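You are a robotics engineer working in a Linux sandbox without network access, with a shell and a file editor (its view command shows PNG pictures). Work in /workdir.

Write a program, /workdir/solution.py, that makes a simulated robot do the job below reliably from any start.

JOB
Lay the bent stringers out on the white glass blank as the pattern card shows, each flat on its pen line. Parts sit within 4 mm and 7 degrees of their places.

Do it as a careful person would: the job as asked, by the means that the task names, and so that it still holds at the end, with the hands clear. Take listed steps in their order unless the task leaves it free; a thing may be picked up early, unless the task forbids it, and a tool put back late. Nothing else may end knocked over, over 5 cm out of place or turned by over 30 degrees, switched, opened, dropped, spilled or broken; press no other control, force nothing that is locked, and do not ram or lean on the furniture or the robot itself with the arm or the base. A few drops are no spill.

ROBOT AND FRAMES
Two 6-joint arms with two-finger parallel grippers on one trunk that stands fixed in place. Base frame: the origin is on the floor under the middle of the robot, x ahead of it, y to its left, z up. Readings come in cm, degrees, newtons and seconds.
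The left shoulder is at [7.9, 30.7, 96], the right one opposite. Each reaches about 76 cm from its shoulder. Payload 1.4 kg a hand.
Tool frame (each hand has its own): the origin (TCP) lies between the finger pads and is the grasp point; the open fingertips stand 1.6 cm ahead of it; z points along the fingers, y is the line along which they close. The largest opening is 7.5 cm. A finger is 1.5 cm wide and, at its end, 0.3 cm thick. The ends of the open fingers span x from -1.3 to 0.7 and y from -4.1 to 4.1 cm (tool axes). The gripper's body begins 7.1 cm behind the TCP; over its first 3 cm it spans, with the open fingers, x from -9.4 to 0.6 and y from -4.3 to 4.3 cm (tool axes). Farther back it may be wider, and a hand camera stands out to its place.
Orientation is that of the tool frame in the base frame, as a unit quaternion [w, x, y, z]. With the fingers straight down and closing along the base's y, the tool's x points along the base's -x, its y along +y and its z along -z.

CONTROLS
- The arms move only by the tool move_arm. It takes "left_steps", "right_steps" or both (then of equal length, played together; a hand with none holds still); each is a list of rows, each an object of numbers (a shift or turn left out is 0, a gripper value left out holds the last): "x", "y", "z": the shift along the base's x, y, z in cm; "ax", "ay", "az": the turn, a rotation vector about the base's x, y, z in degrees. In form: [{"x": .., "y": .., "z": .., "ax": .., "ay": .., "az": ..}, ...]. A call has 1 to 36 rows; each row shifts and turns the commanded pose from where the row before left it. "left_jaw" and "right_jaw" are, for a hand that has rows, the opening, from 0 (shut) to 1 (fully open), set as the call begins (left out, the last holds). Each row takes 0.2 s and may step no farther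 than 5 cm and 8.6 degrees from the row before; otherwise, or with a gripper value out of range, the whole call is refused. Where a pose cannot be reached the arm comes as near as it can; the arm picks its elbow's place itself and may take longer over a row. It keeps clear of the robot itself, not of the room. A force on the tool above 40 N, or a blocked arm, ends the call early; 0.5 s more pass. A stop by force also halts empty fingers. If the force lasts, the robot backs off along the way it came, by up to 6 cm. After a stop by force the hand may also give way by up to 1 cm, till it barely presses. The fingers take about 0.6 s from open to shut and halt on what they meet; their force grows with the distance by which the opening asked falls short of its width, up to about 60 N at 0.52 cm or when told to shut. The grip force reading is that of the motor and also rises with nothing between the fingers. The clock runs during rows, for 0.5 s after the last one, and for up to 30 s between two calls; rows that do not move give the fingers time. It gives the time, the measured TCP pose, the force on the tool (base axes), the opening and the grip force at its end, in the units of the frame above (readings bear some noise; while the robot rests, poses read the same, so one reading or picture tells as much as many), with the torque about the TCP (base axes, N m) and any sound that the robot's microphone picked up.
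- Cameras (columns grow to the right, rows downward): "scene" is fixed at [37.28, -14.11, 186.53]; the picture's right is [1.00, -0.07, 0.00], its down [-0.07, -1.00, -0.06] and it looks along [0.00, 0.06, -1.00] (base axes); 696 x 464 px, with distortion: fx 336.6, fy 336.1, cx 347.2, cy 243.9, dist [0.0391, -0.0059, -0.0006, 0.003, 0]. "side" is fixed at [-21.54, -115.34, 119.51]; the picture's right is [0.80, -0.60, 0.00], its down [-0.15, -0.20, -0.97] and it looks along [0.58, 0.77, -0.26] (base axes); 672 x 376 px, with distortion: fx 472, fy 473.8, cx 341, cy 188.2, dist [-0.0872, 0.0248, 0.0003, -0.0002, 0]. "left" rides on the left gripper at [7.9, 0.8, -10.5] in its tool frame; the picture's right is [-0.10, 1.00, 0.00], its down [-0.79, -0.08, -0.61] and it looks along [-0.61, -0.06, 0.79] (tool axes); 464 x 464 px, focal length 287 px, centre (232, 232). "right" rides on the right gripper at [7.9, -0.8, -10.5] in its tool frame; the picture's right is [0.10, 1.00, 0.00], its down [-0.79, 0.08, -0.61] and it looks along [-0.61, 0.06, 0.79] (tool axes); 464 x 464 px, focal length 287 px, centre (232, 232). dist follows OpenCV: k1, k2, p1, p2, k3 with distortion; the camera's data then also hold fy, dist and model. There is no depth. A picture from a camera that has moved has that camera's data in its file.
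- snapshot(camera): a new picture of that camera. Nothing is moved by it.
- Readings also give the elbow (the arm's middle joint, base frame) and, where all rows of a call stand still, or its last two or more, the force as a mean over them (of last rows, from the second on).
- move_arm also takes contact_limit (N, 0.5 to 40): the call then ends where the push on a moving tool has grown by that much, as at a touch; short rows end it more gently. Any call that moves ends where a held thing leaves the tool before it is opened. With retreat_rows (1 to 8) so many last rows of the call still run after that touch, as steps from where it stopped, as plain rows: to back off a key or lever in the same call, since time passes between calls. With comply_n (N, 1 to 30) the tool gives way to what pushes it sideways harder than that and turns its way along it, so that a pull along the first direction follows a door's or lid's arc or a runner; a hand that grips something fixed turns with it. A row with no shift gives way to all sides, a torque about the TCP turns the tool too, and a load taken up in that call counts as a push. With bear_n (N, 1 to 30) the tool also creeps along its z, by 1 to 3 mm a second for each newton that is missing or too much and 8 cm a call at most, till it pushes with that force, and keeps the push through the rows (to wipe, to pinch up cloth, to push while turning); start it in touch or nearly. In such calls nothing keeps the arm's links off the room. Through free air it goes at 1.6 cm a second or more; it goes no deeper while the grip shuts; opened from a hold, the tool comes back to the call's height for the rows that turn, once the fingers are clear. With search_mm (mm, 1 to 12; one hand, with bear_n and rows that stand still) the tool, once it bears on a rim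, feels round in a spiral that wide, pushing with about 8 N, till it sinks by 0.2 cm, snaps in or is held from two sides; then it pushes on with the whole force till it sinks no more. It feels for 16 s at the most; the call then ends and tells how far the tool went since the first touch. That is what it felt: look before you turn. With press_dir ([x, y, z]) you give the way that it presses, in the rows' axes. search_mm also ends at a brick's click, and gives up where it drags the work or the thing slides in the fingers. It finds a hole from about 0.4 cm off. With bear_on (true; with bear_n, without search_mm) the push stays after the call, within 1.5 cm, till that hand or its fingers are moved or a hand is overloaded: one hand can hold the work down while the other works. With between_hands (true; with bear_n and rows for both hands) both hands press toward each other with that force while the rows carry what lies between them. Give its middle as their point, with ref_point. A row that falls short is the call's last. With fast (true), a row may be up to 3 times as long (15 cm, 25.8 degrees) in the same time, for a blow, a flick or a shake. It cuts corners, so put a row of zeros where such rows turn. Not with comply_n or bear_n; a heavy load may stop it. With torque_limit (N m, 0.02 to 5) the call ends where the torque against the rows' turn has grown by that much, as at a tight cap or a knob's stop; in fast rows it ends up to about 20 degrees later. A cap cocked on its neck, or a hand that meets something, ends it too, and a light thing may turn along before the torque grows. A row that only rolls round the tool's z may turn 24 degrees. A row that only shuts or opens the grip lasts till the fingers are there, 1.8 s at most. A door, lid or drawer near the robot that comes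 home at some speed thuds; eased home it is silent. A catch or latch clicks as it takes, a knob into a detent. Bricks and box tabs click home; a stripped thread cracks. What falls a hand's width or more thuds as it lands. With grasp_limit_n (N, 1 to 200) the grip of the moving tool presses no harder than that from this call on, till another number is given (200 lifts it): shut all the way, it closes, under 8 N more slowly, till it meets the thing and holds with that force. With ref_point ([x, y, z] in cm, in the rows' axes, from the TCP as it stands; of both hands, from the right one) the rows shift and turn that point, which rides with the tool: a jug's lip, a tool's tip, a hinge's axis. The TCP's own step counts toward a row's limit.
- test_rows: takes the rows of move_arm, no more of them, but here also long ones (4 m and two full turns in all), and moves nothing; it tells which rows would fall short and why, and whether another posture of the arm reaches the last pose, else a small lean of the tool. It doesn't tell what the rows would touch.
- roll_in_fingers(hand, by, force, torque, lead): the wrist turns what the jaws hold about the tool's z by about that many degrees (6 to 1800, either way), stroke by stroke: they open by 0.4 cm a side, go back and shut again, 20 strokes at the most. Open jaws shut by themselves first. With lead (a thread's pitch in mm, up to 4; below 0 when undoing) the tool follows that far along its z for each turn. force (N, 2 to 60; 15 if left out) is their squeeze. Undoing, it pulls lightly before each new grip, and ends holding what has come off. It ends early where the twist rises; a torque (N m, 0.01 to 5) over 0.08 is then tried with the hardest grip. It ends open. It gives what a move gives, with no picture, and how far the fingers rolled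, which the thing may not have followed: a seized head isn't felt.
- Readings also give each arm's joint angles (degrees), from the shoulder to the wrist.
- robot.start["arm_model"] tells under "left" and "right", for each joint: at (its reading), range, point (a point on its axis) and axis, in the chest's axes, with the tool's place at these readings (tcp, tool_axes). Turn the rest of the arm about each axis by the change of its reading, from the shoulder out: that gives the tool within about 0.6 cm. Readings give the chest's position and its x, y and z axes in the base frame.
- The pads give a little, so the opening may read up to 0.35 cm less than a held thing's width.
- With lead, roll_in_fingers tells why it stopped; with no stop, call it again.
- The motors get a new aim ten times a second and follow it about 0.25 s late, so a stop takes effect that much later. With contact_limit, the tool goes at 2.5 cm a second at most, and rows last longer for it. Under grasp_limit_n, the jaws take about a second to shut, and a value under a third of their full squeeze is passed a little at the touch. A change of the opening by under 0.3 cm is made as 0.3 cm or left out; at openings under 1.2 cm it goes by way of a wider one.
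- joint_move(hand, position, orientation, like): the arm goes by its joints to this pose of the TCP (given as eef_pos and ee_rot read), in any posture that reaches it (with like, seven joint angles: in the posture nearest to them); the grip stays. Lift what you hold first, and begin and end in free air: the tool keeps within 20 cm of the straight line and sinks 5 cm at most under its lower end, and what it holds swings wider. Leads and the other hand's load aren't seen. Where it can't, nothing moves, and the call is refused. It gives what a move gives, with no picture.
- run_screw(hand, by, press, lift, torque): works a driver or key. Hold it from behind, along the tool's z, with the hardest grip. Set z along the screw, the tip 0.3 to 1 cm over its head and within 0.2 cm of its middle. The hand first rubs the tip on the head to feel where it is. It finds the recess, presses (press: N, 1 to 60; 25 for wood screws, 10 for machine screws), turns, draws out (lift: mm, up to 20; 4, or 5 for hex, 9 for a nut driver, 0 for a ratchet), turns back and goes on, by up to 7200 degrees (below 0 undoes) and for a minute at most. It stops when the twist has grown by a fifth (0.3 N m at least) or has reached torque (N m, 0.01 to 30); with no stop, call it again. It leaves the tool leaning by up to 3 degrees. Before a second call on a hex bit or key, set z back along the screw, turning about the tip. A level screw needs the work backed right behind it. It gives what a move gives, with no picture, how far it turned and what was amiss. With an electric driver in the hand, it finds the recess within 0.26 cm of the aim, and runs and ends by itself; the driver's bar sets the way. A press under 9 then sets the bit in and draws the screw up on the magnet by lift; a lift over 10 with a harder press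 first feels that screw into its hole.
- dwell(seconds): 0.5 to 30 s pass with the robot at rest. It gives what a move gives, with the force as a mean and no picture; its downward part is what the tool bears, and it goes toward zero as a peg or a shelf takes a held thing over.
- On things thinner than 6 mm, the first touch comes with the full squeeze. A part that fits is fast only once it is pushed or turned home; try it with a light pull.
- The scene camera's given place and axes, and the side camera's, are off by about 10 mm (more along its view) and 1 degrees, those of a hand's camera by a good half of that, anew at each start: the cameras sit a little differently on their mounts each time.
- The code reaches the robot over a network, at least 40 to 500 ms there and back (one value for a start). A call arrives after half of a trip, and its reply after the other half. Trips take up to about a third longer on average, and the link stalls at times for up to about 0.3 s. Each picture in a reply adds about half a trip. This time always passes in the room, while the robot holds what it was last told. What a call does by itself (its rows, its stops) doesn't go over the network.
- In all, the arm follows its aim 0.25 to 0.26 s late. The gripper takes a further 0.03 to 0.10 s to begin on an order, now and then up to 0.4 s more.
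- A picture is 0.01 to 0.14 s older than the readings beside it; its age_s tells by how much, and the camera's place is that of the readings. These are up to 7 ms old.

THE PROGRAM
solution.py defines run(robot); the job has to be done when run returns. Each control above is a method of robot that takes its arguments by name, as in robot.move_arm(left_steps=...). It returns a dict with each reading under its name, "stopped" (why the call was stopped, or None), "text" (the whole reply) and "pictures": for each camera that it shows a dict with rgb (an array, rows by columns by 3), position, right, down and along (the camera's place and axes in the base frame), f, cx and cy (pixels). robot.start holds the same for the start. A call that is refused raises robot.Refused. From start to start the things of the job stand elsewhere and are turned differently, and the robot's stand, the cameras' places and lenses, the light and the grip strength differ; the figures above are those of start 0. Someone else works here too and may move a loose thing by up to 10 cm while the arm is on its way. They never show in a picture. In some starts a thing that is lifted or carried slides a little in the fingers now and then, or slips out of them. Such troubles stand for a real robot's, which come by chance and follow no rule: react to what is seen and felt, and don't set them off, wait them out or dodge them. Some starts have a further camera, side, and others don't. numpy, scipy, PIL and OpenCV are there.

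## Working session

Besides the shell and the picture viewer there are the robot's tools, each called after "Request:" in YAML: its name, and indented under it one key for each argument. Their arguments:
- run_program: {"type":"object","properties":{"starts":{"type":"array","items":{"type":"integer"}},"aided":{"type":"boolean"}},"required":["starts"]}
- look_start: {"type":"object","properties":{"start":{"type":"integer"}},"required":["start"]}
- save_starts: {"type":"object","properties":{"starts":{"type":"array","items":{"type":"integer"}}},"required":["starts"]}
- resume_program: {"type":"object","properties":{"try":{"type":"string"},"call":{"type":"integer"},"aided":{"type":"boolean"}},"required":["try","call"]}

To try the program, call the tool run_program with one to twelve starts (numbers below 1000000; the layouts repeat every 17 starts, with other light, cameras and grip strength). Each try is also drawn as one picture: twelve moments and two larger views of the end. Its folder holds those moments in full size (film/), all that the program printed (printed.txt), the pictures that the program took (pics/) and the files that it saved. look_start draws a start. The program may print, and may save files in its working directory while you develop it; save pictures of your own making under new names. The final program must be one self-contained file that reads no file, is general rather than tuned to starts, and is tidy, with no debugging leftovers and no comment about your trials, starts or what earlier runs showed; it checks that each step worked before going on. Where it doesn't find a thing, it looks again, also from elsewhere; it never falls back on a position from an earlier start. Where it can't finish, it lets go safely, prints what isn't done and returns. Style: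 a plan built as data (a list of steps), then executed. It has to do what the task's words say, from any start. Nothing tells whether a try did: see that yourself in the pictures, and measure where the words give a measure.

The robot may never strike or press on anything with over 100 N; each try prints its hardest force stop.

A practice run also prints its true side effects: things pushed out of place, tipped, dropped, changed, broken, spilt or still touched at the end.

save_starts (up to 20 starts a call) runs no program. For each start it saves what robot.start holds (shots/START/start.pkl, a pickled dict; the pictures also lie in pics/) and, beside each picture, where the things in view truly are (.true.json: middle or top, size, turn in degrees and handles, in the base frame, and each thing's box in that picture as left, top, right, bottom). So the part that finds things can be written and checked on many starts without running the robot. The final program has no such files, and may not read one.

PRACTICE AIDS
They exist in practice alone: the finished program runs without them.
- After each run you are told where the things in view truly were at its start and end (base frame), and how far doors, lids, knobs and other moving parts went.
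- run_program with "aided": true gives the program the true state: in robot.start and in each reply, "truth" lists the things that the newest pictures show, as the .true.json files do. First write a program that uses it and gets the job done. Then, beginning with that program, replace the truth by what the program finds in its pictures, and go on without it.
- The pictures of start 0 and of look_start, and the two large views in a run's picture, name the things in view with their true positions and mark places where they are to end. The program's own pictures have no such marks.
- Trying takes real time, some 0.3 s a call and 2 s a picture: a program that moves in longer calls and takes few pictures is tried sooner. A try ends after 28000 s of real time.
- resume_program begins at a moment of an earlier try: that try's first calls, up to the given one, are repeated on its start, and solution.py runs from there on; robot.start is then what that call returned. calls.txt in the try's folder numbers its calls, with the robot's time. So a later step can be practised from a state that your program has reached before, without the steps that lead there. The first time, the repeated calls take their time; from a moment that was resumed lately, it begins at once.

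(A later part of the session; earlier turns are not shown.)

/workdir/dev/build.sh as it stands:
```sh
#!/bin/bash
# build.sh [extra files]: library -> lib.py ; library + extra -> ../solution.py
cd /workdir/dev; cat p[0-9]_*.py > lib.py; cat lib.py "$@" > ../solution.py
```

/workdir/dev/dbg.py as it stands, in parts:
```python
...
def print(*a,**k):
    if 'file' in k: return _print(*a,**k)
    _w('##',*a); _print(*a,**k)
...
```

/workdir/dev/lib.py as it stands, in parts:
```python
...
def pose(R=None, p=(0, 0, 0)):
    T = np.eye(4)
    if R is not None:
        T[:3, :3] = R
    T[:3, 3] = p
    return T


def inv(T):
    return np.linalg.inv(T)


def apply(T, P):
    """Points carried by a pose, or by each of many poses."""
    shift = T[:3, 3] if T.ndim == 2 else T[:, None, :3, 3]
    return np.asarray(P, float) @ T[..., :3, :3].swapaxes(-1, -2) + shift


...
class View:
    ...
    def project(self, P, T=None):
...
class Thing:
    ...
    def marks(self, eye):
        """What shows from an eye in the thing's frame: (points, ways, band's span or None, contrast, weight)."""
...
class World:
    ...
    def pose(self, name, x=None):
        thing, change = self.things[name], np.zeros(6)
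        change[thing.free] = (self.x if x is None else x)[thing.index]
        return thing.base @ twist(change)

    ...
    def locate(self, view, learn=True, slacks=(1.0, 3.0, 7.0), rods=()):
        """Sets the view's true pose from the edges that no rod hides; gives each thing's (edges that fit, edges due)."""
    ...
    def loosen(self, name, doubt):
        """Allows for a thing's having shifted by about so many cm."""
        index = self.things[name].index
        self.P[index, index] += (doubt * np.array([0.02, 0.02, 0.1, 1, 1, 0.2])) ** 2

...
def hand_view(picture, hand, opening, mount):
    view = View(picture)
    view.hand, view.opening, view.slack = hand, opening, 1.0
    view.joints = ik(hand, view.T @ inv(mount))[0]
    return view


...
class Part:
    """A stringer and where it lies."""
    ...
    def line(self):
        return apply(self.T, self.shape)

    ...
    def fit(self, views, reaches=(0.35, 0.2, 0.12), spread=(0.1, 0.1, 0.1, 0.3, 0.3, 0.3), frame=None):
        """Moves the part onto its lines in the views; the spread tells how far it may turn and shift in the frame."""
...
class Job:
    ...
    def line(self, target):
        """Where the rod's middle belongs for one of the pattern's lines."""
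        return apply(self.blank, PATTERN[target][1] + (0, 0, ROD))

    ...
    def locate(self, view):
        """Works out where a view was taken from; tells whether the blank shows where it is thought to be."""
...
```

```bash
cd /workdir/runs; grep -E "^\[[0-9]+\] (blank|find_blank|##|PARTS)" 022_start18/debug.txt | cut -c1-235 | head -62 | sed 's/  */ /g'; grep -o "tilt [0-9]*" 022_start18/debug.txt | awk '{printf "%s ",$2}'
```

```text
[64] PARTS 12 30 bla[51. 5.1 74.9]1.00 bla[52.2 -6.4 74.9]1.00 bla[39.4 4.1 75.1]1.00 bla[40.4 -7.5 75.1]1.00 gre[44.9 7. 75. ]1.00 gre[46.4 -9.2 75. ]1.00 red[37.4 5.7 75.1]1.00 red[38.8 -9.2 75.1]1.00 blu[52.8 -0.8 75. ]1.00 bl
[64] ## 12
[64] ## goal [ 38.14 -26.65 76.3 ] [0. 0. 1.]
[69] blank [45.6 -1.1 75. ] roll -0 out 0.9 | [-0.2 1. 0.8] [ 1. -0. -1.] F[-0. 1. 2.] | [ 0.1 -1.4 0.6] [-1. -1. 1.] F[-3. -1. 2.] 
[70] blank [45.6 -1.1 75. ] roll -0 out 0.9 | [-0.1 1.1 0.6] [ 0. -0. -0.] F[ 0. -1. 2.] | [ 0.2 -1.2 0.5] [-0. -1. 0.] F[-6. -1. 1.] 
[71] blank [45.6 -1.1 75. ] roll -0 out 0.9 | [-0.1 1.1 -0.1] [-0. -0. -0.] F[-2. 0. 2.] | [ 0.3 -1.1 0. ] [ 0. -0. 0.] F[-3. -0. 3.] 
[72] blank [45.6 -1.1 75. ] roll -0 out -0.0 | [-0.1 0.5 -0.1] [-0. 0. 0.] F[-4. 3. 5.] | [ 0.1 -0.7 0.1] [-0. -0. 0.] F[-2. -5. 6.] 
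[74] blank [45.6 -1.1 75. ] roll -0 out -1.0 | [ 0. -0.2 -0.1] [ 1. 0. -0.] F[-4. 6. 6.] | [ 0. -0.3 0. ] [-1. -0. -0.] F[ 4. -6. 8.] TRUE [45.6, -1.1, 74.6] 5.0 tilt 1
[76] blank [45.6 -1.1 75. ] roll -0 out -2.0 | [-0. -0.3 -0.1] [ 2. 0. -0.] F[-4. 10. 10.] | [-0.1 0.4 0. ] [-1. 0. -0.] F[ 3. -7. 7.] TRUE [45.6, -1.1, 74.6] 5.0 tilt 1
[78] blank [45.6 -1.1 75. ] roll -0 out -3.0 | [-0.1 -0.5 -0.1] [3. 0. 0.] F[-2. 13. 13.] | [-0.1 0.5 0. ] [-3. -0. 0.] F[ 3. -11. 8.] TRUE [45.6, -1.1, 74.6] 5.0 tilt 1
[80] blank [45.6 -1.1 75. ] roll -0 out -4.0 | [-0.1 -0.6 -0.1] [3. 0. 0.] F[ 3. 15. 14.] | [-0.2 0.6 0. ] [-3. -0. 0.] F[ -3. -15. 10.] TRUE [45.6, -1.1, 74.6] 5.0 tilt 1
[82] blank [45.6 -1.1 75. ] roll -0 out -5.0 | [-0.1 -0.7 -0.1] [3. 0. 0.] F[-6. 20. 12.] | [-0.2 0.7 0. ] [-3. -0. 0.] F[ 8. -17. 12.] TRUE [45.6, -1.1, 74.6] 5.0 tilt 1
[84] blank [45.6 -1.1 75.7] roll -0 out -5.0 | [ 0. -0.6 -0.6] [ 2. -0. 1.] F[ 4. 12. 1.] | [-0.1 0.6 -0.5] [-3. -0. -0.] F[ 6. -10. 1.] TRUE [45.6, -1.1, 74.6] 5.0 tilt 1
[86] blank [45.6 -1.1 75.7] roll -0 out -5.0 | [-0. -0.6 -0.5] [1. 0. 1.] F[-3. 11. -5.] | [ 0. 0.6 -0.5] [-1. -1. -1.] F[ -6. -13. -3.] TRUE [45.6, -1.1, 74.7] 6.0 tilt 1
[88] blank [44.8 -4. 76.9] roll -6 out -5.0 | [-0. -0.1 -0.4] [2. 0. 1.] F[ 3. 11. -6.] | [ 0.1 1.2 -0.3] [2. 0. 0.] F[ 7. -11. -3.] TRUE [44.8, -3.4, 75.9] 6.0 tilt 6
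[90] blank [44. -6.8 77. ] roll -6 out -5.0 | [-0.5 -0.5 -0.1] [1. 1. 0.] F[-0. 12. -6.] | [-0.1 0.8 0.1] [1. 0. 0.] F[ 9. -12. -4.] TRUE [43.6, -6.7, 76.4] 6.0 tilt 7
[92] blank [43.1 -9.7 77. ] roll -6 out -5.0 | [-0.4 -0.8 0.3] [-0. 1. -1.] F[-5. 16. -3.] | [0.1 0.5 0. ] [-1. -0. 0.] F[ 8. -12. -5.] TRUE [43.0, -9.8, 76.6] 6.0 tilt 6
[94] blank [ 42.3 -12.5 77. ] roll -6 out -5.0 | [-0.3 -0.8 0. ] [-1. 1. -0.] F[-6. 17. -3.] | [ 0.2 0.4 -0.1] [-1. -1. 0.] F[ 7. -11. -4.] TRUE [42.2, -12.7, 76.4] 6.0 tilt 7
[96] blank [ 41.5 -15.3 77.2] roll -5 out -5.0 | [ 0.4 -1. 0.2] [-1. -1. -1.] F[-8. 16. -3.] | [ 0.3 0.2 -0.2] [-2. -1. 0.] F[ 8. -12. -4.] TRUE [41.8, -15.7, 76.6] 5.0 tilt 5
[98] blank [ 40.6 -18.2 77.4] roll -4 out -5.0 | [ 0. -0.5 0.1] [-0. -0. -0.] F[-8. 17. -3.] | [ 0.4 0.6 -0.1] [-1. -1. 1.] F[ 6. -12. -5.] TRUE [40.9, -18.1, 76.8] 6.0 tilt 4
[100] blank [ 39.8 -21. 77.5] roll -3 out -5.0 | [ 0.2 -0.5 -0.1] [ 0. -0. -0.] F[-6. 18. -3.] | [0.1 0.6 0. ] [-1. -0. 0.] F[ 6. -12. -4.] TRUE [39.9, -20.9, 76.9] 5.0 tilt 4
[102] blank [ 39. -23.8 77.7] roll -2 out -5.0 | [ 0.1 -0.5 -0.1] [-0. -0. -0.] F[-8. 18. -3.] | [0.2 0.6 0.2] [-0. -1. 1.] F[ -0. -10. -3.] TRUE [39.1, -23.8, 77.1] 5.0 tilt 3
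[104] blank [ 38.1 -26.7 78. ] roll 0 out -5.0 | [ 0.2 -0.5 -0. ] [-0. -0. -0.] F[-8. 18. -4.] | [-0.1 0.6 0. ] [-0. -0. 1.] F[-4. -8. -2.] TRUE [38.2, -26.5, 77.3] 4.0 tilt 3
[106] blank [ 38.1 -26.7 78. ] roll 0 out -5.0 | [ 0.2 -0.5 0.1] [ 0. -0. -0.] F[-7. 18. -2.] | [-0.1 0.5 -0.1] [ 0. -0. 0.] F[-2. -8. -2.] TRUE [38.1, -26.6, 77.3] 4.0 tilt 3
[108] blank [ 38.1 -26.7 76.3] roll 0 out -5.0 | [-0.2 -0.2 0.1] [1. 0. 0.] F[ 0. 11. 2.] | [-0.5 0.9 0.2] [1. 1. 0.] F[ 0. -11. 2.] TRUE [37.7, -26.2, 76.0] 4.0 tilt 0
[110] blank [ 38.1 -26.7 76.3] roll 0 out 0.9 | [ 0.6 0.9 -0.1] [-0. -0. -0.] F[ 4. -5. -2.] | [-1.3 -1. -0.2] [-0. -0. -0.] F[ 5. -1. -2.] TRUE [37.7, -26.3, 76.0] 2.0 tilt 0
[125] find_blank [ 37.64 -26.4 76.3 ] 0.6327114457013051
[125] PARTS 13 6 red[36.5 -9.4 76.2]1.00
[125] ## [ 37.65 -26.34 76.42] 12
[130] blank [ 37.7 -26.3 76.4] roll -0 out 0.9 | [-0.3 1.1 0.9] [ 0. -1. -1.] F[-1. 2. 2.] | [-0.1 -1.5 0.6] [-1. -1. 1.] F[-1. 0. 2.] 
[131] blank [ 37.7 -26.3 76.4] roll -0 out 0.9 | [-0.2 1.3 0.5] [ 0. -0. -1.] F[-5. 5. 1.] | [ 0.1 -1.3 0.4] [-1. -1. 0.] F[-3. 2. 2.] 
[132] blank [ 37.7 -26.3 76.4] roll -0 out 0.9 | [-0.1 1.3 0. ] [-0. -0. 0.] F[-1. 2. 2.] | [-0.1 -1.3 -0. ] [-0. 0. -0.] F[-4. 2. 2.] 
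[133] blank [ 37.7 -26.3 76.4] roll -0 out -0.0 | [0.2 0.2 0.1] [-1. -0. 0.] F[-4. 6. 1.] | [-0.2 -0.6 -0.2] [-0. 0. 0.] F[ 3. -4. 0.] 
[135] blank [ 37.7 -26.3 76.4] roll -0 out -1.0 | [ 0.1 -0.4 -0. ] [ 0. -0. -0.] F[-4. 8. 2.] | [-0.2 -0.5 -0.2] [-2. 0. 0.] F[ 3. -8. 5.] TRUE [37.7, -26.3, 76.0] 2.0 tilt 0
[137] blank [ 37.7 -26.3 76.4] roll -0 out -2.0 | [-0. -0.6 -0.2] [ 2. 0. -0.] F[-4. 11. 4.] | [-0.2 -0.4 -0.3] [-3. 0. 0.] F[ 2. -11. 8.] TRUE [37.7, -26.3, 76.0] 2.0 tilt 0
[139] blank [ 37.7 -26.3 76.4] roll -0 out -3.0 | [-0. -0.6 -0.2] [3. 0. 0.] F[-3. 13. 10.] | [-0.2 -0.3 -0.3] [-3. 0. 1.] F[ 1. -14. 9.] TRUE [37.7, -26.3, 76.0] 2.0 tilt 0
[141] blank [ 37.7 -26.3 76.4] roll -0 out -4.0 | [-0.1 -0.7 -0.2] [3. 1. 1.] F[ 5. 10. 14.] | [-0. 0.7 -0.2] [-1. 0. 1.] F[ -2. -10. 9.] TRUE [37.7, -26.2, 76.0] 2.0 tilt 0
[143] blank [ 37.7 -26.3 76.4] roll -0 out -5.0 | [-0.1 -0.8 -0.3] [3. 1. 1.] F[-4. 21. 13.] | [-0. 0.8 -0.2] [-2. -0. 1.] F[ 2. -18. 12.] TRUE [37.7, -26.2, 76.0] 2.0 tilt 0
[145] blank [ 37.7 -26.3 78. ] roll -0 out -5.0 | [-0.5 -0.5 -1.5] [2. 1. 1.] F[ 8. 1. -5.] | [ 1.3 1.1 -1. ] [-1. -3. 1.] F[ 1. -10. -6.] TRUE [38.1, -25.9, 76.3] 7.0 tilt 4
[147] blank [ 37.7 -26.3 78. ] roll -0 out -5.0 | [-0.2 -0.6 -0.8] [1. 0. 1.] F[ 3. 3. -7.] | [ 0.4 1. -0.2] [ 0. -1. 0.] F[ 0. -9. -5.] TRUE [37.7, -26.0, 77.0] 4.0 tilt 6
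[149] blank [ 38.5 -23.5 77.7] roll -2 out -5.0 | [-0.4 -0.3 -0.2] [2. 1. 0.] F[ 2. 7. -6.] | [-0. 1.3 -0. ] [ 2. -1. 0.] F[ 5. -12. -6.] TRUE [38.3, -22.9, 77.2] 5.0 tilt 6
[151] blank [ 39.4 -20.7 77.5] roll -3 out -5.0 | [-0.2 -0.7 -0.2] [1. 0. 0.] F[ 6. 4. -7.] | [-0.2 0.9 0.1] [ 1. 0. -0.] F[ 2. -12. -4.] TRUE [39.3, -20.5, 77.0] 4.0 tilt 6
[153] blank [ 40.3 -17.9 77.4] roll -4 out -5.0 | [ 0.1 -0.8 0. ] [1. 0. 1.] F[ 5. 4. -8.] | [-0.1 0.9 0.3] [ 0. 0. -0.] F[ -2. -11. -2.] TRUE [40.4, -17.8, 77.1] 4.0 tilt 6
[155] blank [ 41.2 -15.1 77.2] roll -5 out -5.0 | [ 0.1 -0.9 0.2] [ 1. -0. 1.] F[ 7. 6. -7.] | [-0.3 0.7 0. ] [-0. 0. -0.] F[ -3. -12. -2.] TRUE [41.2, -15.1, 76.9] 4.0 tilt 6
[157] blank [ 42.1 -12.3 77. ] roll -6 out -5.0 | [ 0.3 -1. 0.2] [ 1. -0. 1.] F[-0. 11. -7.] | [-0.3 0.7 -0.2] [-0. 0. -0.] F[ -5. -11. -2.] TRUE [42.1, -12.3, 76.7] 4.0 tilt 7
[159] blank [43. -9.5 77. ] roll -6 out -5.0 | [ 0.3 -1.1 0.3] [ 0. -0. 0.] F[ 6. 9. -8.] | [-0.3 0.6 -0.2] [-0. 1. -1.] F[ -5. -14. -1.] TRUE [43.0, -9.7, 76.7] 4.0 tilt 7
[161] blank [43.9 -6.7 77. ] roll -6 out -5.0 | [ 0.6 -1.1 0.4] [ 0. -1. 0.] F[ 6. 8. -9.] | [-0.3 0.6 -0.1] [-1. 1. -0.] F[ -8. -13. -2.] TRUE [44.1, -6.9, 76.8] 4.0 tilt 6
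[163] blank [44.8 -4. 76.9] roll -6 out -5.0 | [ 0.6 -1.2 0.3] [-0. -1. 0.] F[-2. 11. -8.] | [-0.4 0.6 -0.2] [-1. 0. -1.] F[ -5. -14. -2.] TRUE [44.9, -4.2, 76.7] 4.0 tilt 6
[165] blank [45.6 -1.2 76.5] roll -4 out -5.0 | [-0.1 -1.2 0.4] [-1. -0. -1.] F[-4. 11. -6.] | [ 0.2 0.5 -0.2] [-2. -1. -1.] F[ -8. -14. -2.] TRUE [45.9, -1.4, 76.3] 8.0 tilt 6
[167] blank [45.6 -1.2 76.5] roll -4 out -5.0 | [-0. -1. 0.3] [-1. 0. -0.] F[-2. 11. -4.] | [-0. 0.6 -0.3] [-1. -0. -1.] F[ -2. -12. -2.] TRUE [45.8, -1.2, 76.3] 7.0 tilt 6
[169] blank [45.6 -1.2 74.8] roll 0 out -5.0 | [-0.1 -1.2 0.6] [-2. 0. -1.] F[-4. 18. 7.] | [-0.5 0.6 0.3] [-1. 1. -1.] F[ 4. -15. 8.] TRUE [45.6, -1.4, 75.2] 6.0 tilt 3
[171] blank [45.6 -1.2 74.8] roll 0 out 0.9 | [0.1 0.4 0.6] [-2. -0. -1.] F[-2. -2. 1.] | [-0.1 -0.2 0.3] [ 1. 0. -1.] F[-2. 1. 4.] TRUE [45.6, -1.1, 74.6] 6.0 tilt 1
[187] find_blank [45.64 -1.15 74.8 ] 0.8843999556418933
[187] PARTS 12 6 
[187] ## [45.52 -1.2 74.97] 12 12
[187] ## goal [ 38.14 -25.15 76.3 ] [0. 0. 1.]
[192] blank [45.5 -1.2 75. ] roll -0 out 0.9 | [-0.4 1. 0.9] [ 0. -1. -1.] F[-1. -0. 2.] | [ 0.1 -1.4 0.6] [-1. -1. 1.] F[-1. -1. 2.] 
[193] blank [45.5 -1.2 75. ] roll -0 out 0.9 | [-0.2 1.1 0.6] [ 0. -0. -0.] F[-6. 1. 1.] | [ 0.2 -1.3 0.4] [-1. -1. 0.] F[-8. -2. 1.] 
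[194] blank [45.5 -1.2 75. ] roll -0 out 0.9 | [-0.2 1.2 0. ] [ 0. -0. -0.] F[-2. 1. 3.] | [-0. -1.2 0.1] [-0. 0. -0.] F[-7. -2. 4.] 
[195] blank [45.5 -1.2 75. ] roll -0 out -0.0 | [-0.2 0.6 -0. ] [0. 0. 0.] F[-4. 5. 4.] | [-0.1 -0.7 0.1] [-1. 1. -0.] F[-0. -3. 5.] 
[197] blank [45.5 -1.2 75. ] roll -0 out -1.0 | [-0. -0.2 -0. ] [1. 0. 0.] F[-5. 6. 5.] | [-0.1 -0. 0.1] [-1. 0. -0.] F[ 4. -5. 6.] TRUE [45.6, -1.1, 74.6] 6.0 tilt 1
[199] blank [45.5 -1.2 75. ] roll -0 out -2.0 | [-0.1 -0.3 -0.1] [2. 1. 0.] F[-4. 11. 12.] | [-0.2 0.4 0. ] [-1. 0. 0.] F[-2. -8. 8.] TRUE [45.6, -1.1, 74.6] 6.0 tilt 1
1 1 1 1 1 1 1 6 7 6 7 5 4 4 3 3 3 0 0 0 0 0 0 0 4 6 6 6 6 6 7 7 6 6 6 6 3 1 1 1 1 1 1 2 4 7 7 7 7 5 4 4 4 2 3 0 0 0 0 0 0 0 4 8 4 4 4 5 5 5 5 4 3 3 3 1 
```

```bash
cd /workdir/dev && ./build.sh dbg.py && cat > bench.py <<'EOF'
import sys,pickle,time; sys.path.insert(0,'/workdir/dev')
import lib
from lib import *
from multiprocessing import Pool
np.set_printoptions(precision=2,suppress=True,linewidth=200)
def view_of(e,W):
    p=dict(e['pic']); p['rgb']=cv2.imread(p['rgb'])[...,::-1].copy(); return hand_view(p,e['hand'],e['opening'],W.nominal[e['hand']])
def load(name):
    ev=pickle.load(open(f'/tmp/rp/{name}.pkl','rb')); k=max(i for i,e in enumerate(ev) if 'survey' in e)
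    return pickle.loads(ev[k]['world']),ev[k+1:]
def restore(W,e):
    b=e['before']; W.x,W.P=b['x'].copy(),b['P'].copy(); W.things['blank'].base=b['blank'].copy()
def overlay(W,v,rods=()):
    im=cv2.resize(v.rgb[...,::-1],None,fx=2,fy=2,interpolation=cv2.INTER_CUBIC).copy(); x=v.state[0]
    im[cv2.resize(v.blind,None,fx=2,fy=2)>0]//=2
    for n,t in W.things.items():
        T=W.pose(n,x)
        for P,*_ in t.marks(apply(inv(T),v.T[:3,3])):
            P=apply(T,P); P=P[(P-v.T[:3,3])@v.T[:3,2]>3]
            for u in v.project(P)*2+.5: cv2.circle(im,tuple(np.clip(u,-99,2000).round().astype(int)),1,(0,200,0),-1)
        for u in v.seen[n][0][:,3:5]*2+.5: cv2.circle(im,tuple(u.round().astype(int)),1,(255,0,255),-1)
    return im
def sheet(ims,cols,f,s=620):
    ims=[cv2.resize(i,(s,s),interpolation=cv2.INTER_AREA) for i in ims]; ims+=[ims[0]*0]*(-len(ims)%cols)
    cv2.imwrite(f,np.vstack([np.hstack(ims[i:i+cols]) for i in range(0,len(ims),cols)]))
RUNS='019_start32 019_start23 019_start27 019_start28 019_start19 019_start25 019_start17 019_start18 018_start3 018_start9'.split()
EOF
cat > b1.py <<'EOF'
from bench import *
for r in RUNS:
    W,ev=load(r); print(r,len(ev),[(i,e['n']) for i,e in enumerate(ev) if not e['ok']])
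    B=np.array([e['B'][:3,3] for e in ev]); 
    print('   z',np.percentile(B[:,2],[0,10,50,90,100]), 'first',B[0],'med',np.median(B,0))
EOF
python3 b1.py
```

```text
019_start32 168 [(11, 156), (32, 187), (73, 321), (102, 400)]
   z [74.82 74.83 74.89 74.9  74.92] first [ 28.5  -16.54  74.92] med [ 28.49 -16.57  74.89]
019_start23 180 [(17, 151), (51, 239), (83, 308)]
   z [74.81 74.82 74.87 74.88 74.89] first [48.41 -2.46 74.86] med [48.43 -2.47 74.87]
019_start27 243 []
   z [74.49 74.66 75.03 76.3  76.35] first [ 42.7  -11.52  75.03] med [ 42.72 -11.57  75.03]
019_start28 111 []
   z [74.82 74.85 74.88 74.9  74.9 ] first [47.5  -5.88 74.88] med [47.51 -5.88 74.88]
019_start19 253 [(166, 675), (187, 708)]
   z [74.85 74.88 75.   76.4  76.5 ] first [49.16 -0.03 74.99] med [49.07 -0.07 75.  ]
019_start25 233 [(26, 190)]
   z [75.07 75.09 75.12 75.17 75.26] first [ 32.09 -12.56  75.13] med [ 32.09 -12.55  75.12]
019_start17 373 [(57, 368), (79, 435), (98, 451), (117, 467), (151, 565), (227, 749)]
   z [74.56 74.77 74.84 75.9  76.04] first [ 46.52 -11.21  74.84] med [ 46.53 -11.22  74.84]
019_start18 207 []
   z [74.93 74.96 74.97 75.   75.04] first [45.56 -1.11 74.96] med [45.59 -1.12 74.97]
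018_start3 102 []
   z [74.84 74.85 74.86 74.86 74.86] first [ 43.41 -12.49  74.86] med [ 43.42 -12.49  74.86]
018_start9 279 [(123, 534), (129, 534), (136, 534), (140, 551), (154, 585), (179, 635), (196, 651), (197, 651)]
   z [74.63 74.82 75.11 76.48 76.7 ] first [ 38.84 -17.03  75.07] med [ 38.85 -16.97  75.11]
```

```bash
cd /workdir/dev && cat > b2.py <<'EOF'
from bench import *
ims=[]
for a in sys.argv[1:]:
    r,i=a.split(':'); W,ev=load([x for x in RUNS if x.endswith('start'+r)][0]); e=ev[int(i)]; restore(W,e); v=view_of(e,W)
    rods=[Part(k,T).line() for k,_,T,_ in e['rods']]
    W.loosen('blank',.01); fit=W.locate(v,learn=False,rods=rods); print(a,v.slack,{k:f"{f[0]}/{f[1]}" for k,f in fit.items()},v.T[:3,3],W.pose('blank',v.state[0])[:3,3],np.degrees(v.own[:3]),v.own[3:])
    ims.append(overlay(W,v))
sheet(ims,3,'/tmp/a.png',640)
EOF
python3 b2.py 32:11 32:32 32:73 32:102 23:17 23:51
```

```text
32:11 1.0 {'left': '[10  7]/[32 10]', 'blank': '[0 0]/[65 86]', 'right': '[0 0]/[0 0]', 'mat': '[14  0]/[24  0]', 'card': '[10  0]/[15  0]'} [ 12.57 -16.06  88.58] [ 28.49 -16.55  74.91] [0.02 0.01 0.01] [ 0. -0. -0.]
32:32 1.0 {'left': '[15  0]/[16  0]', 'blank': '[17 37]/[67 87]', 'right': '[0 0]/[0 0]', 'mat': '[21  0]/[28  0]', 'card': '[0 0]/[20  0]'} [ 14.27 -15.14  88.97] [ 28.5  -16.56  74.89] [-0.02 -0.08  0.14] [ 0.01  0.02 -0.  ]
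32:73 7.0 {'left': '[0 0]/[0 0]', 'blank': '[7 1]/[48 48]', 'right': '[8 0]/[9 0]', 'mat': '[2 0]/[26  0]', 'card': '[14  0]/[21  0]'} [ 13.71 -22.55  88.55] [ 28.48 -16.57  74.9 ] [ 0.13 -0.19 -0.19] [-0.05 -0.15 -0.06]
32:102 1.0 {'left': '[0 0]/[0 0]', 'blank': '[18 21]/[66 25]', 'right': '[0 0]/[0 0]', 'mat': '[30  0]/[37  0]', 'card': '[6 0]/[14  0]'} [ 15.03 -11.77  90.56] [ 28.5  -16.59  74.9 ] [-0.14  0.07 -0.03] [0.02 0.05 0.01]
23:17 1.0 {'left': '[39 52]/[49 63]', 'blank': '[18 18]/[37 73]', 'right': '[0 0]/[0 0]', 'mat': '[36  0]/[40  0]', 'card': '[22  0]/[24  0]'} [48.48 33.18 89.97] [48.43 -2.45 74.87] [0.02 0.02 0.11] [ 0.04  0.03 -0.02]
23:51 1.0 {'left': '[34 55]/[40 64]', 'blank': '[ 5 23]/[20 97]', 'right': '[0 0]/[0 0]', 'mat': '[32  0]/[33  0]', 'card': '[35  0]/[41  0]'} [43.84 40.04 87.52] [48.43 -2.5  74.88] [-0.04  0.15  0.13] [0.06 0.05 0.  ]
```

View /tmp/a.png

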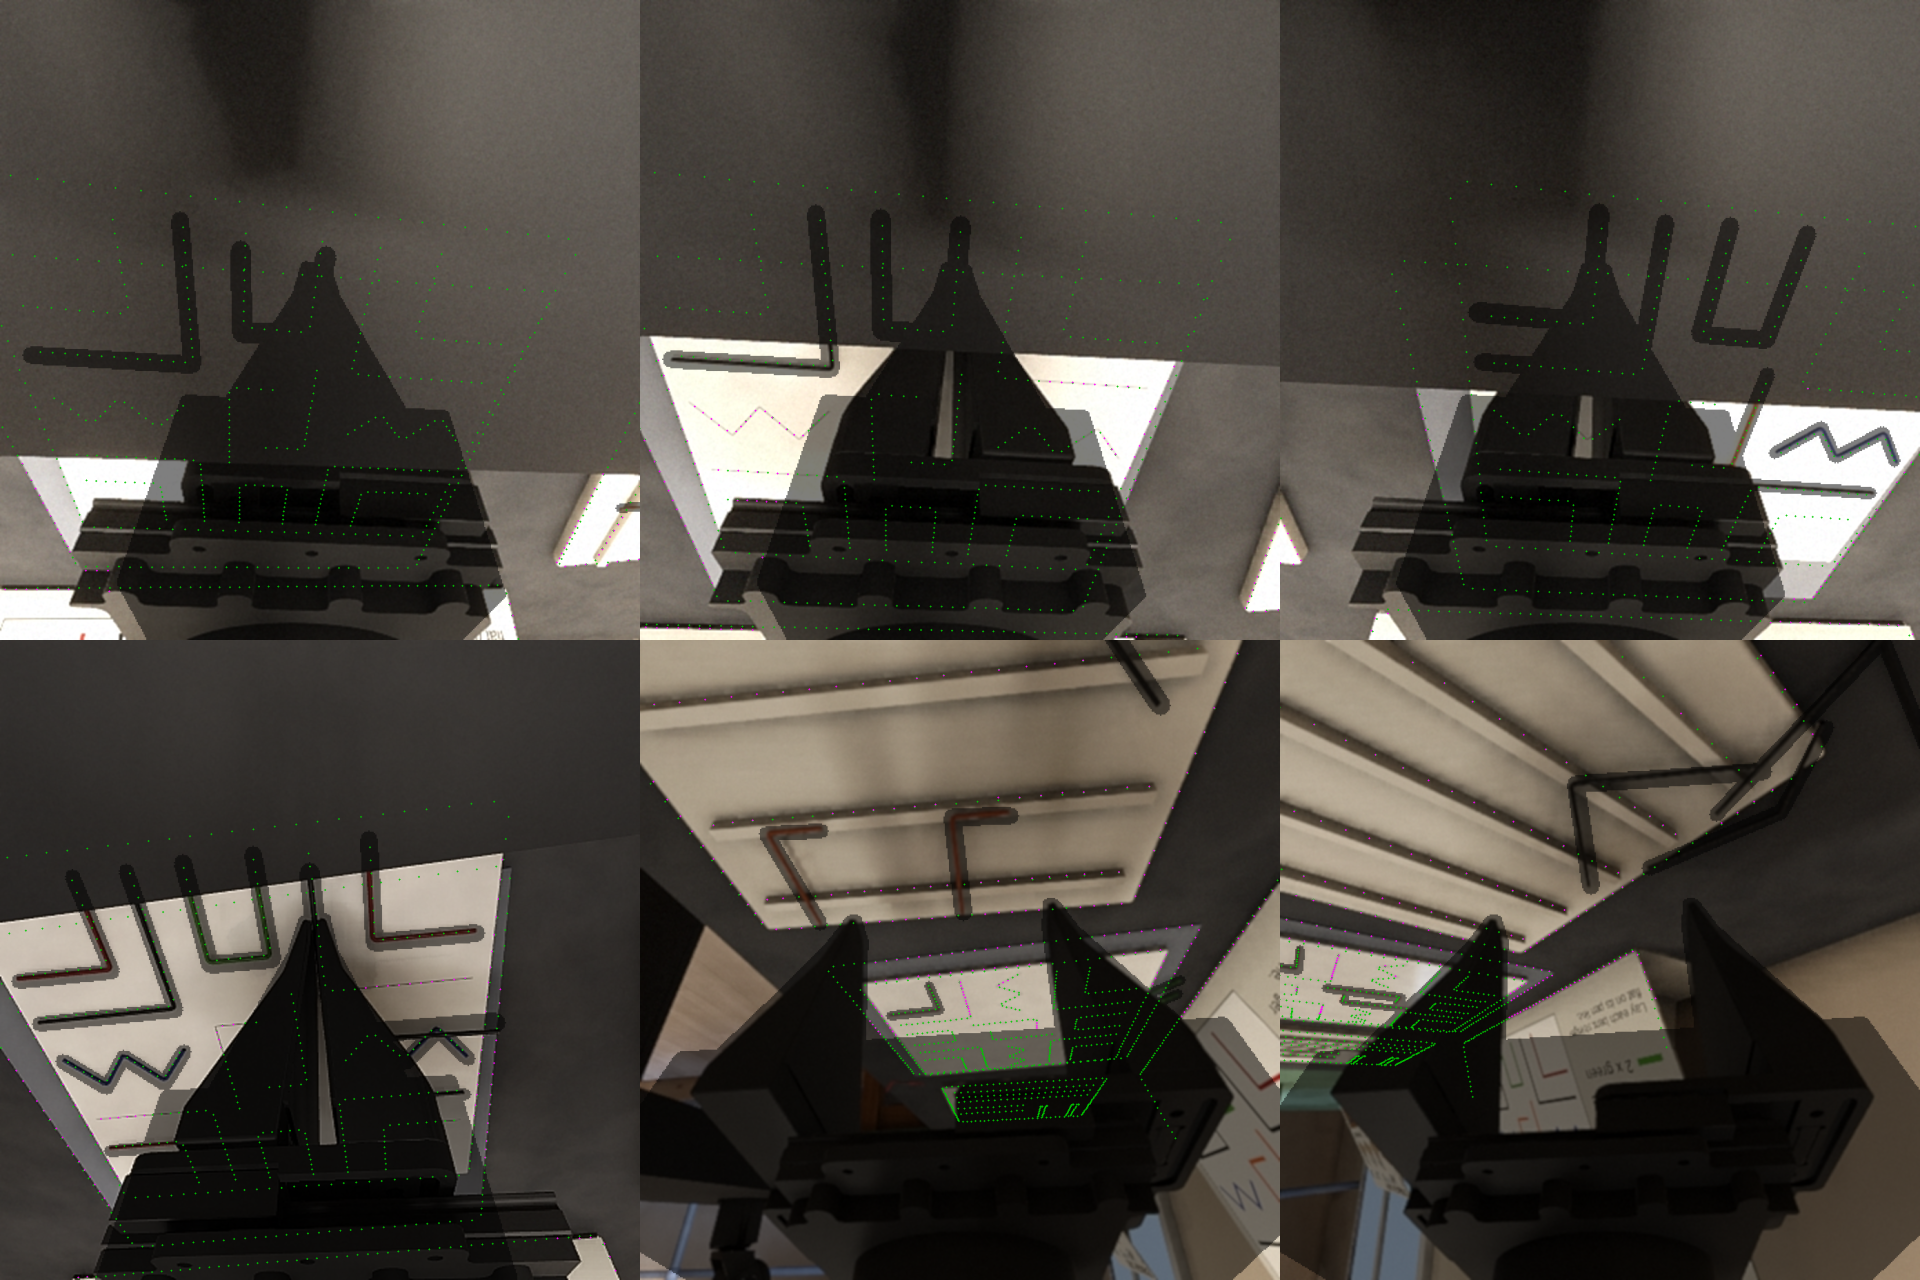

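```bash
cd /workdir/dev && python3 b2.py 19:166 19:187 25:26 17:57 17:79 17:151 9:123 9:154 9:179 | cut -c1-260
```

```text
19:166 1.0 {'left': '[0 0]/[0 0]', 'blank': '[17 11]/[35 12]', 'right': '[25 34]/[25 35]', 'mat': '[24  0]/[33  0]', 'card': '[18  0]/[36  0]'} [ 43.05 -38.89  91.34] [ 40.55 -23.8   76.37] [-0.12  0.   -0.08] [-0.02  0.06  0.01]
19:187 1.0 {'left': '[0 0]/[0 0]', 'blank': '[13  0]/[30  0]', 'right': '[17 28]/[19 29]', 'mat': '[24  0]/[24  0]', 'card': '[1 0]/[10  0]'} [ 43.72 -35.01  90.85] [ 40.59 -23.79  76.38] [-0.03 -0.13 -0.03] [-0.03  0.01 -0.01]
25:26 1.0 {'left': '[17 10]/[20 33]', 'blank': '[ 6 11]/[18 16]', 'right': '[0 0]/[0 0]', 'mat': '[20  0]/[21  0]', 'card': '[21  0]/[21  0]'} [41.98  5.95 91.55] [ 32.13 -12.54  75.15] [-0.01 -0.05  0.02] [-0.    0.01 -0.01]
17:57 7.0 {'left': '[0 0]/[0 0]', 'blank': '[0 0]/[10  2]', 'right': '[21 45]/[ 52 100]', 'mat': '[4 0]/[7 0]', 'card': '[0 0]/[0 0]'} [ 41.84 -53.63  92.75] [ 46.52 -11.21  74.84] [-0.33  2.11 -4.3 ] [-0.63  0.38  0.25]
17:79 1.0 {'left': '[0 0]/[0 0]', 'blank': '[0 0]/[9 4]', 'right': '[3 5]/[40 54]', 'mat': '[31  0]/[34  0]', 'card': '[29  0]/[33  0]'} [ 52.27 -51.44  89.84] [ 46.51 -11.17  74.84] [-0.04 -0.02 -0.02] [-0.01  0.02  0.  ]
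17:151 7.0 {'left': '[0 0]/[0 0]', 'blank': '[1 0]/[17  8]', 'right': '[ 50 104]/[ 52 108]', 'mat': '[3 0]/[8 0]', 'card': '[0 0]/[7 0]'} [ 43.6  -50.11  92.13] [ 46.53 -11.27  74.83] [-0.37  4.82 -5.81] [-0.98  0.12  0.21]
9:123 1.0 {'left': '[25 12]/[29 13]', 'blank': '[31 50]/[ 42 112]', 'right': '[0 0]/[0 0]', 'mat': '[0 0]/[15  0]', 'card': '[11  0]/[25  0]'} [28.79 -1.55 97.61] [38.81  9.62 76.64] [ 0.52 -0.05 -0.35] [-0.08 -0.12 -0.08]
9:154 1.0 {'left': '[11  0]/[11  0]', 'blank': '[17  4]/[36 36]', 'right': '[0 0]/[0 0]', 'mat': '[5 0]/[5 0]', 'card': '[0 0]/[0 0]'} [33.63 -9.24 86.55] [38.93  9.78 76.48] [0.3  0.14 0.26] [ 0.11 -0.12 -0.04]
9:179 1.0 {'left': '[26 16]/[28 21]', 'blank': '[17  0]/[35  0]', 'right': '[0 0]/[0 0]', 'mat': '[24  0]/[28  0]', 'card': '[23  0]/[44  0]'} [45.94 29.93 85.23] [38.97  9.87 76.37] [0.   0.01 0.25] [ 0.1   0.06 -0.01]
```

View /tmp/a.png

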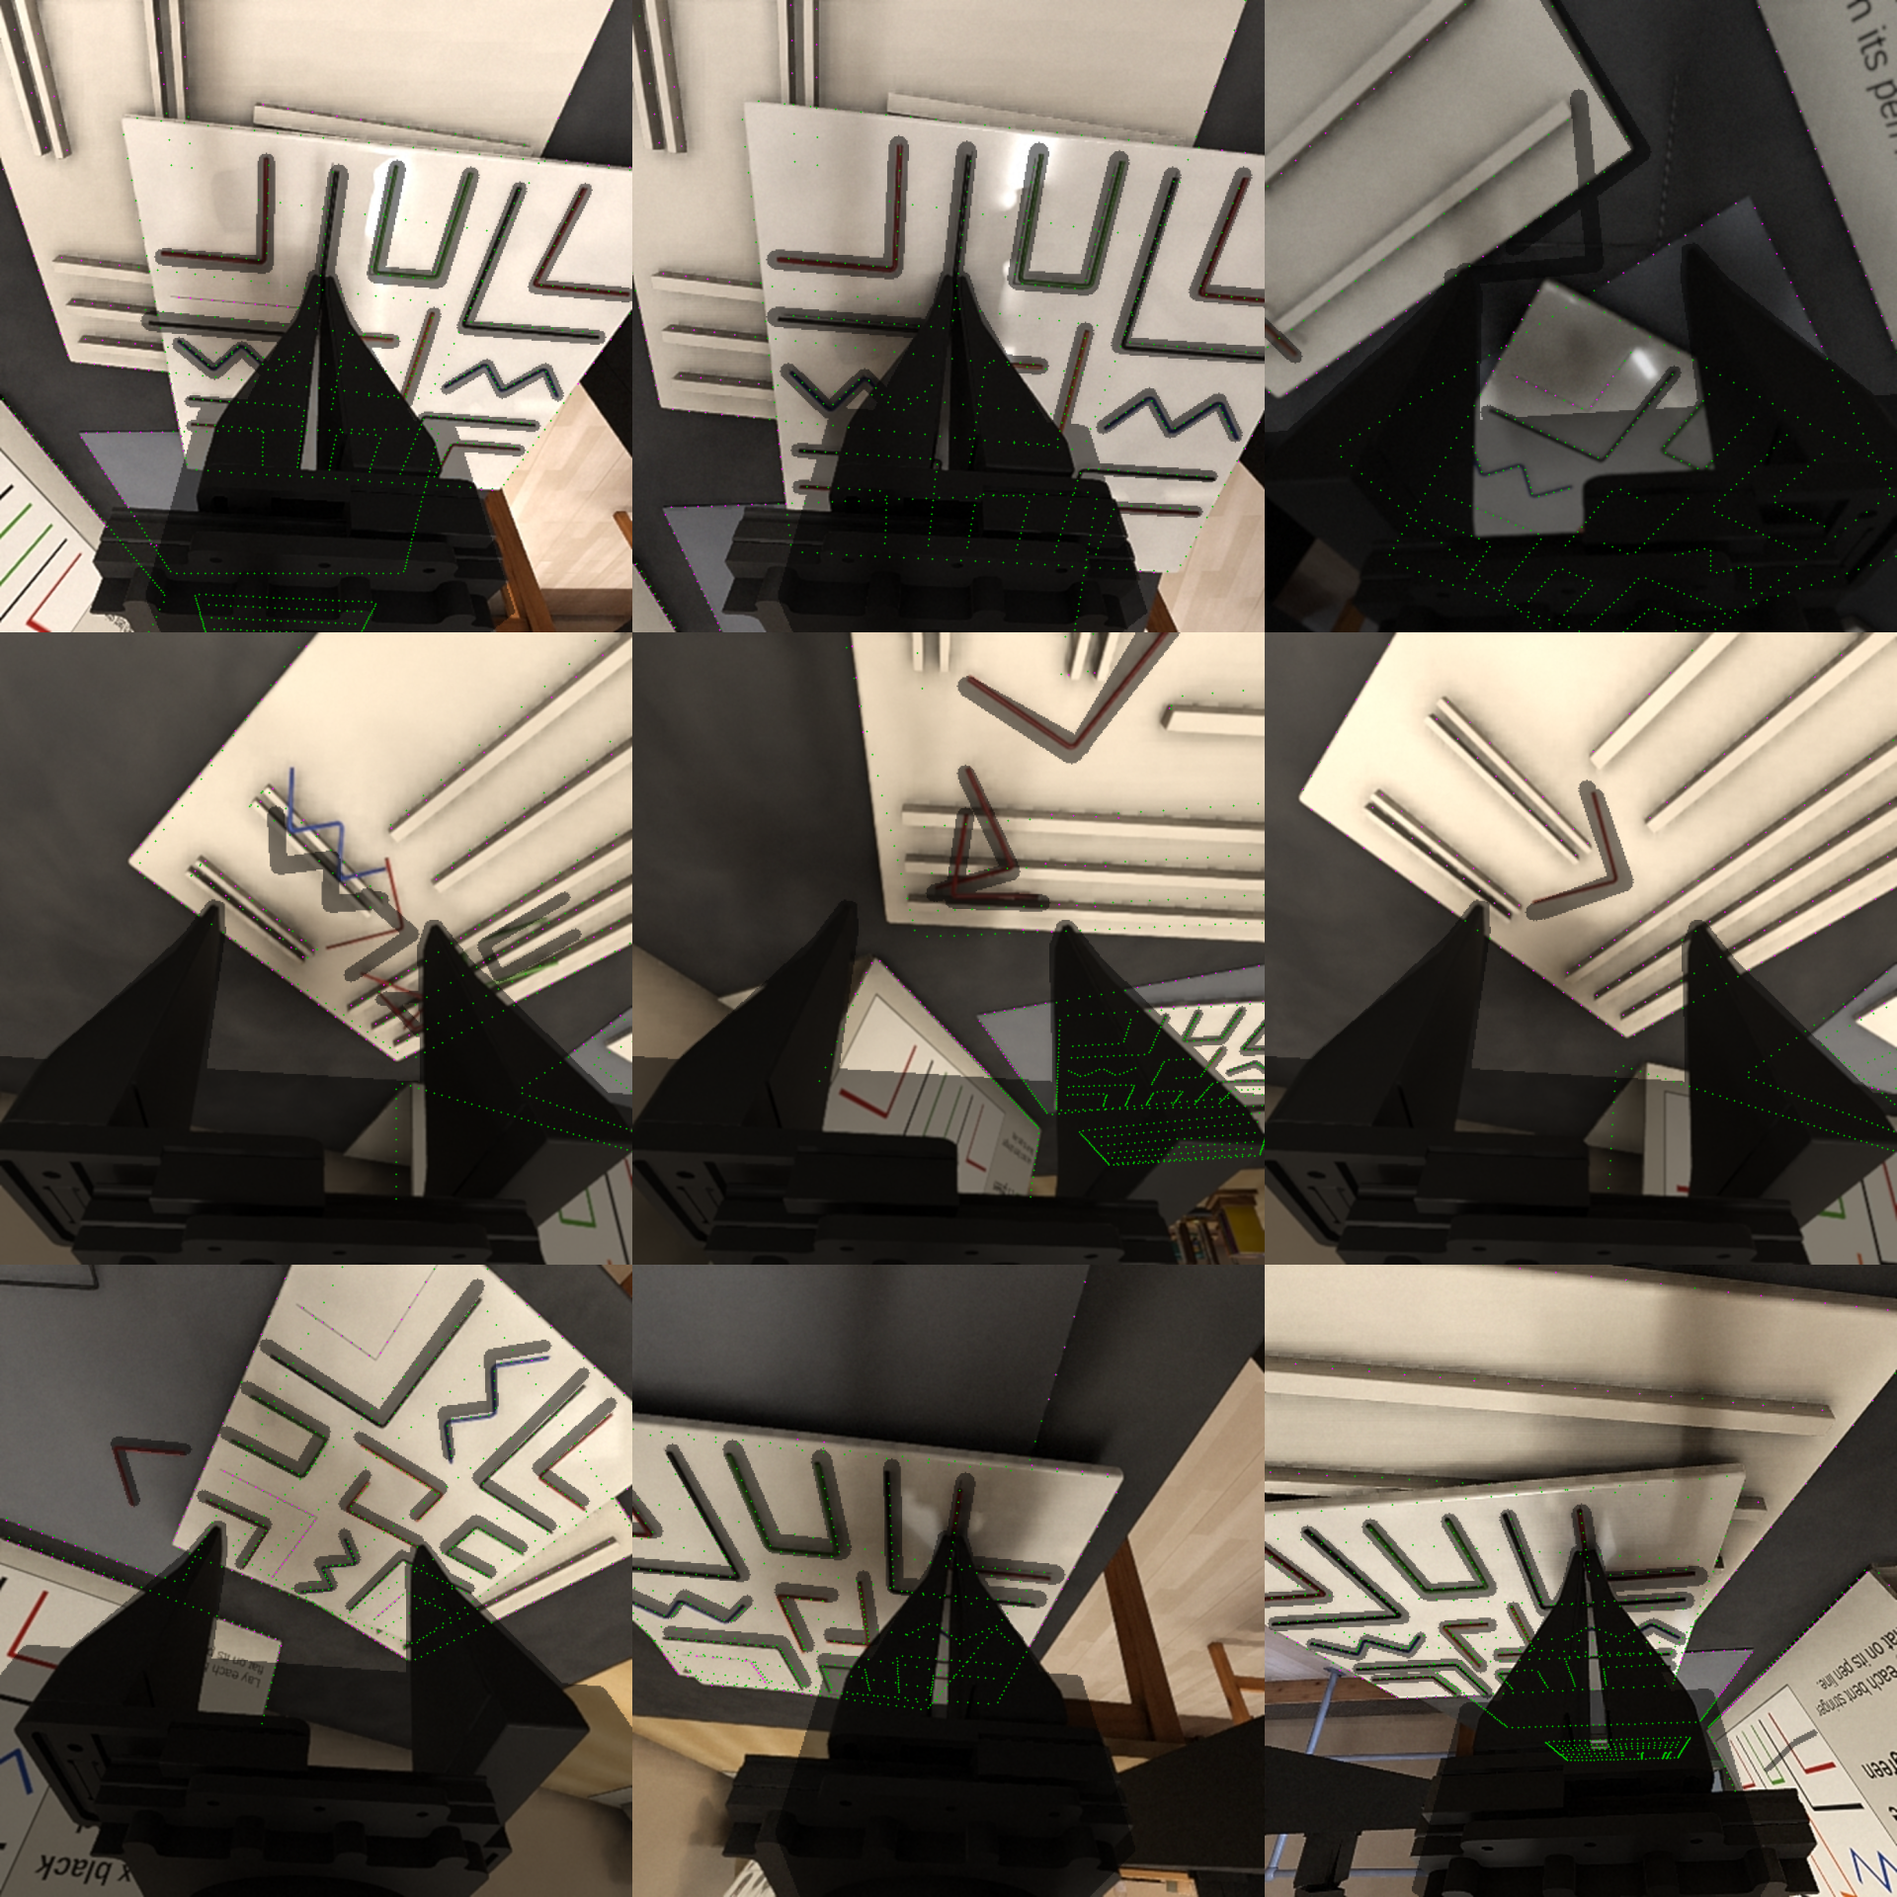

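```bash
cd /workdir/dev && cat > b3.py <<'EOF'
from bench import *
W,ev=load('019_start17')
for i,e in enumerate(ev[:60]):
    if e['hand']!='right' or e['T'][1,3]>-28: continue
    restore(W,e); v=view_of(e,W); rods=[Part(k,T).line() for k,_,T,_ in e['rods']]
    fit=W.locate(v,learn=False,rods=rods); print(i,e['n'],v.slack,f"{fit['right'][0]}/{fit['right'][1]}",v.T[:3,3])
EOF
python3 b3.py; sed -n 5,20p ../runs/019_start17/debug.txt | cut -c1-190;  sed -n 66,84p ../runs/019_start17/debug.txt | cut -c1-190
```

```text
0 67 1.0 [0 0]/[0 0] [ 47.65 -30.21  89.63]
5 92 3.0 [48 38]/[51 64] [ 41.7  -34.16  91.53]
6 101 1.0 [41 31]/[41 58] [ 44.68 -32.32  90.11]
26 209 1.0 [31 28]/[41 43] [ 46.5  -35.21  86.62]
36 260 1.0 [26 13]/[36 26] [ 47.05 -40.33  88.67]
40 288 1.0 [47 52]/[47 75] [ 40.61 -38.91  92.54]
41 288 1.0 [49 48]/[49 56] [ 48.68 -44.95  92.32]
42 288 1.0 [63 60]/[71 93] [ 44.39 -30.64  92.46]
43 288 1.0 [48 53]/[49 61] [ 42.65 -43.33  92.62]
54 340 1.0 [46 37]/[46 61] [ 43.01 -33.75  92.08]
55 351 1.0 [1 7]/[41 60] [ 44.31 -32.54  89.97]
56 360 7.0 [32 15]/[50 93] [ 42.14 -53.7   91.03]
57 368 7.0 [20 42]/[ 52 100] [ 41.84 -53.6   92.76]
58 368 7.0 [65 44]/[69 95] [ 50.03 -57.27  92.19]
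59 368 1.0 [3 4]/[49 55] [ 44.6  -43.02  92.56]
[64] STEP lay the stringers out
[67] PICK v0 green [ 53.7 -22.9  74.9] ->8 right cost 0.5 open 1.7 pr True z [ 0.1   0.14 -0.98] share 0.98 moved 0.05 0.5 t=233
[72]   shut w 0.21 off [ 0.05 -0.2   0.09] F [2. 1. 7.]
[76]   hover v1 share 0.97 off [-0.19  0.14  2.28] ang 1.7 grip [ 0.21 -1.39  1.51] n [0.17 0.03 0.99] F [-1.  0.  2.] sl 1.0 [ 35 112]/[ 35 117]
[81]   hover v2 share 0.97 off [ 0.31 -0.03 -0.2 ] ang 1.7 grip [ 0.17 -1.38  1.58] n [0.17 0.06 0.98] F [3. 2. 3.] sl 1.0 [27 99]/[ 30 111]
[85]   hover v3 share 0.97 off [-0.12 -0.1   0.11] ang 1.2 grip [ 0.21 -1.38  1.54] n [0.16 0.04 0.99] F [ 3.  2. -0.] sl 1.0 [ 28 102]/[ 31 105]
[90]   laid v4 share 0.98 [0.16 0.38] 1
[92] PICK v5 green [ 49.  -37.6  75.9] ->11 right cost 0.2 open 1.7 pr True z [-0.01  0.01 -1.  ] share 0.98 moved 0.02 0.6 t=261
[97]   shut w 0.00 off [ 0.25 -0.67  0.16] F [-5. -0.  7.]
[97] ## Trouble: the fingers do not hold the green stringer; they are 0.00 cm apart
[101] PICK v6 red [ 54.3 -38.8  76. ] ->5 right cost 0.9 open 1.7 pr True z [ 0.17 -0.11 -0.98] share 0.97 moved 0.05 0.8 t=276
[106]   shut w 0.91 off [-0.03  0.08  0.58] F [ 5. -0.  3.]
[106] ## Trouble: the fingers do not hold the red stringer; they are 0.91 cm apart
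[111] PICK v7 black [41.8 14.6 75.8] ->2 left cost 1.1 open 1.7 pr False z [ 0.16  0.3  -0.94] share 0.95 moved 0.01 0.2 t=289
[117]   shut w 0.21 off [-0.04 -0.1   0.21] F [ 1. -1.  2.]
[121]   hover v8 share 0.88 off [-0.02  0.19  2.27] ang 3.4 grip [0.59 2.27 1.12] n [-0.29 -0.01 -0.96] F [-0. -0.  2.] sl 1.0 [ 55 153]/[ 76 201]
[317] PICK v49 black [ 39.5 -16.1  75. ] ->4 right cost 0.3 open 1.7 pr True z [-0. -0. -1.] share 0.98 moved 0.05 0.3 t=559
[322]   shut w 0.21 off [0.07 0.07 0.13] F [-0.  1. 11.]
[326]   hover v50 share 0.97 off [ 0.03 -0.1   1.97] ang 0.9 grip [0.09 2.3  1.51] n [-0.01  0.   -1.  ] F [-0. -1.  2.] sl 1.0 [46 86]/[61 87]
[329]   hover v51 share 0.97 off [-0.14  0.05  0.05] ang 1.4 grip [0.16 2.31 1.49] n [-0.03 -0.   -1.  ] F [-3. -1.  2.] sl 1.0 [33 70]/[55 73]
[333]   hover v52 share 0.97 off [-0.1  -0.12 -0.11] ang 0.3 grip [0.18 2.31 1.49] n [-0.03 -0.   -1.  ] F [ 4.  1. -1.] sl 1.0 [51 70]/[56 72]
[338]   laid v53 share 0.98 [0.15 0.17] 8
[340] PICK v54 green [ 48.8 -37.6  75.6] ->11 right cost 1.0 open 1.7 pr True z [-0.02  0.02 -1.  ] share 0.98 moved 0.02 0.1 t=592
[346]   shut w 0.00 off [ 0.1  -0.21  0.38] F [-5.  1.  2.]
[346] ## Trouble: the fingers do not hold the green stringer; they are 0.00 cm apart
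[351] PICK v55 red [ 55.4 -40.   76. ] ->7 right cost 2.4 open 1.7 pr True z [ 0.17 -0.1  -0.98] share 0.97 moved 1.61 2.4 t=617
[356]   shut w 0.00 off [0.14 0.04 0.08] F [2. 2. 7.]
[356] ## Trouble: the fingers do not hold the red stringer; they are 0.00 cm apart
[360] PICK v56 blue [ 47.8 -49.9  75.8] ->10 right cost 2.3 open 1.7 pr True z [ 0.07  0.03 -1.  ] share 0.75 moved 1.19 1.1 t=629
[360] ## Trouble: the blue stringer is not where it was
[368]    weak [0 0]/[10  2] 7.0
[368]    weak [0 0]/[13  2] 7.0
[368] PARTS 16 4 bla[ 57.1 -44.1  78. ]0.81 red[ 50.9 -46.3  75.5]1.00 blu[ 48.  -50.1  75.4]1.00 red[ 54.7 -41.9  76.2]0.90 red[ 50.7 -46.4  75.5]0.27
[376] PARTS 19 4 gre[ 50.1 -37.8  75.9]1.00 red[ 55.7 -40.   75.6]0.93 red[ 50.9 -46.   75.4]0.57 red[ 56.  -41.6  75.6]0.47
[378] PICK v65 green [ 50.1 -37.7  75.9] ->11 right cost 1.2 open 1.7 pr False z [ 0.06 -0.05 -1.  ] share 0.98 moved 0.08 3.4 t=662
```

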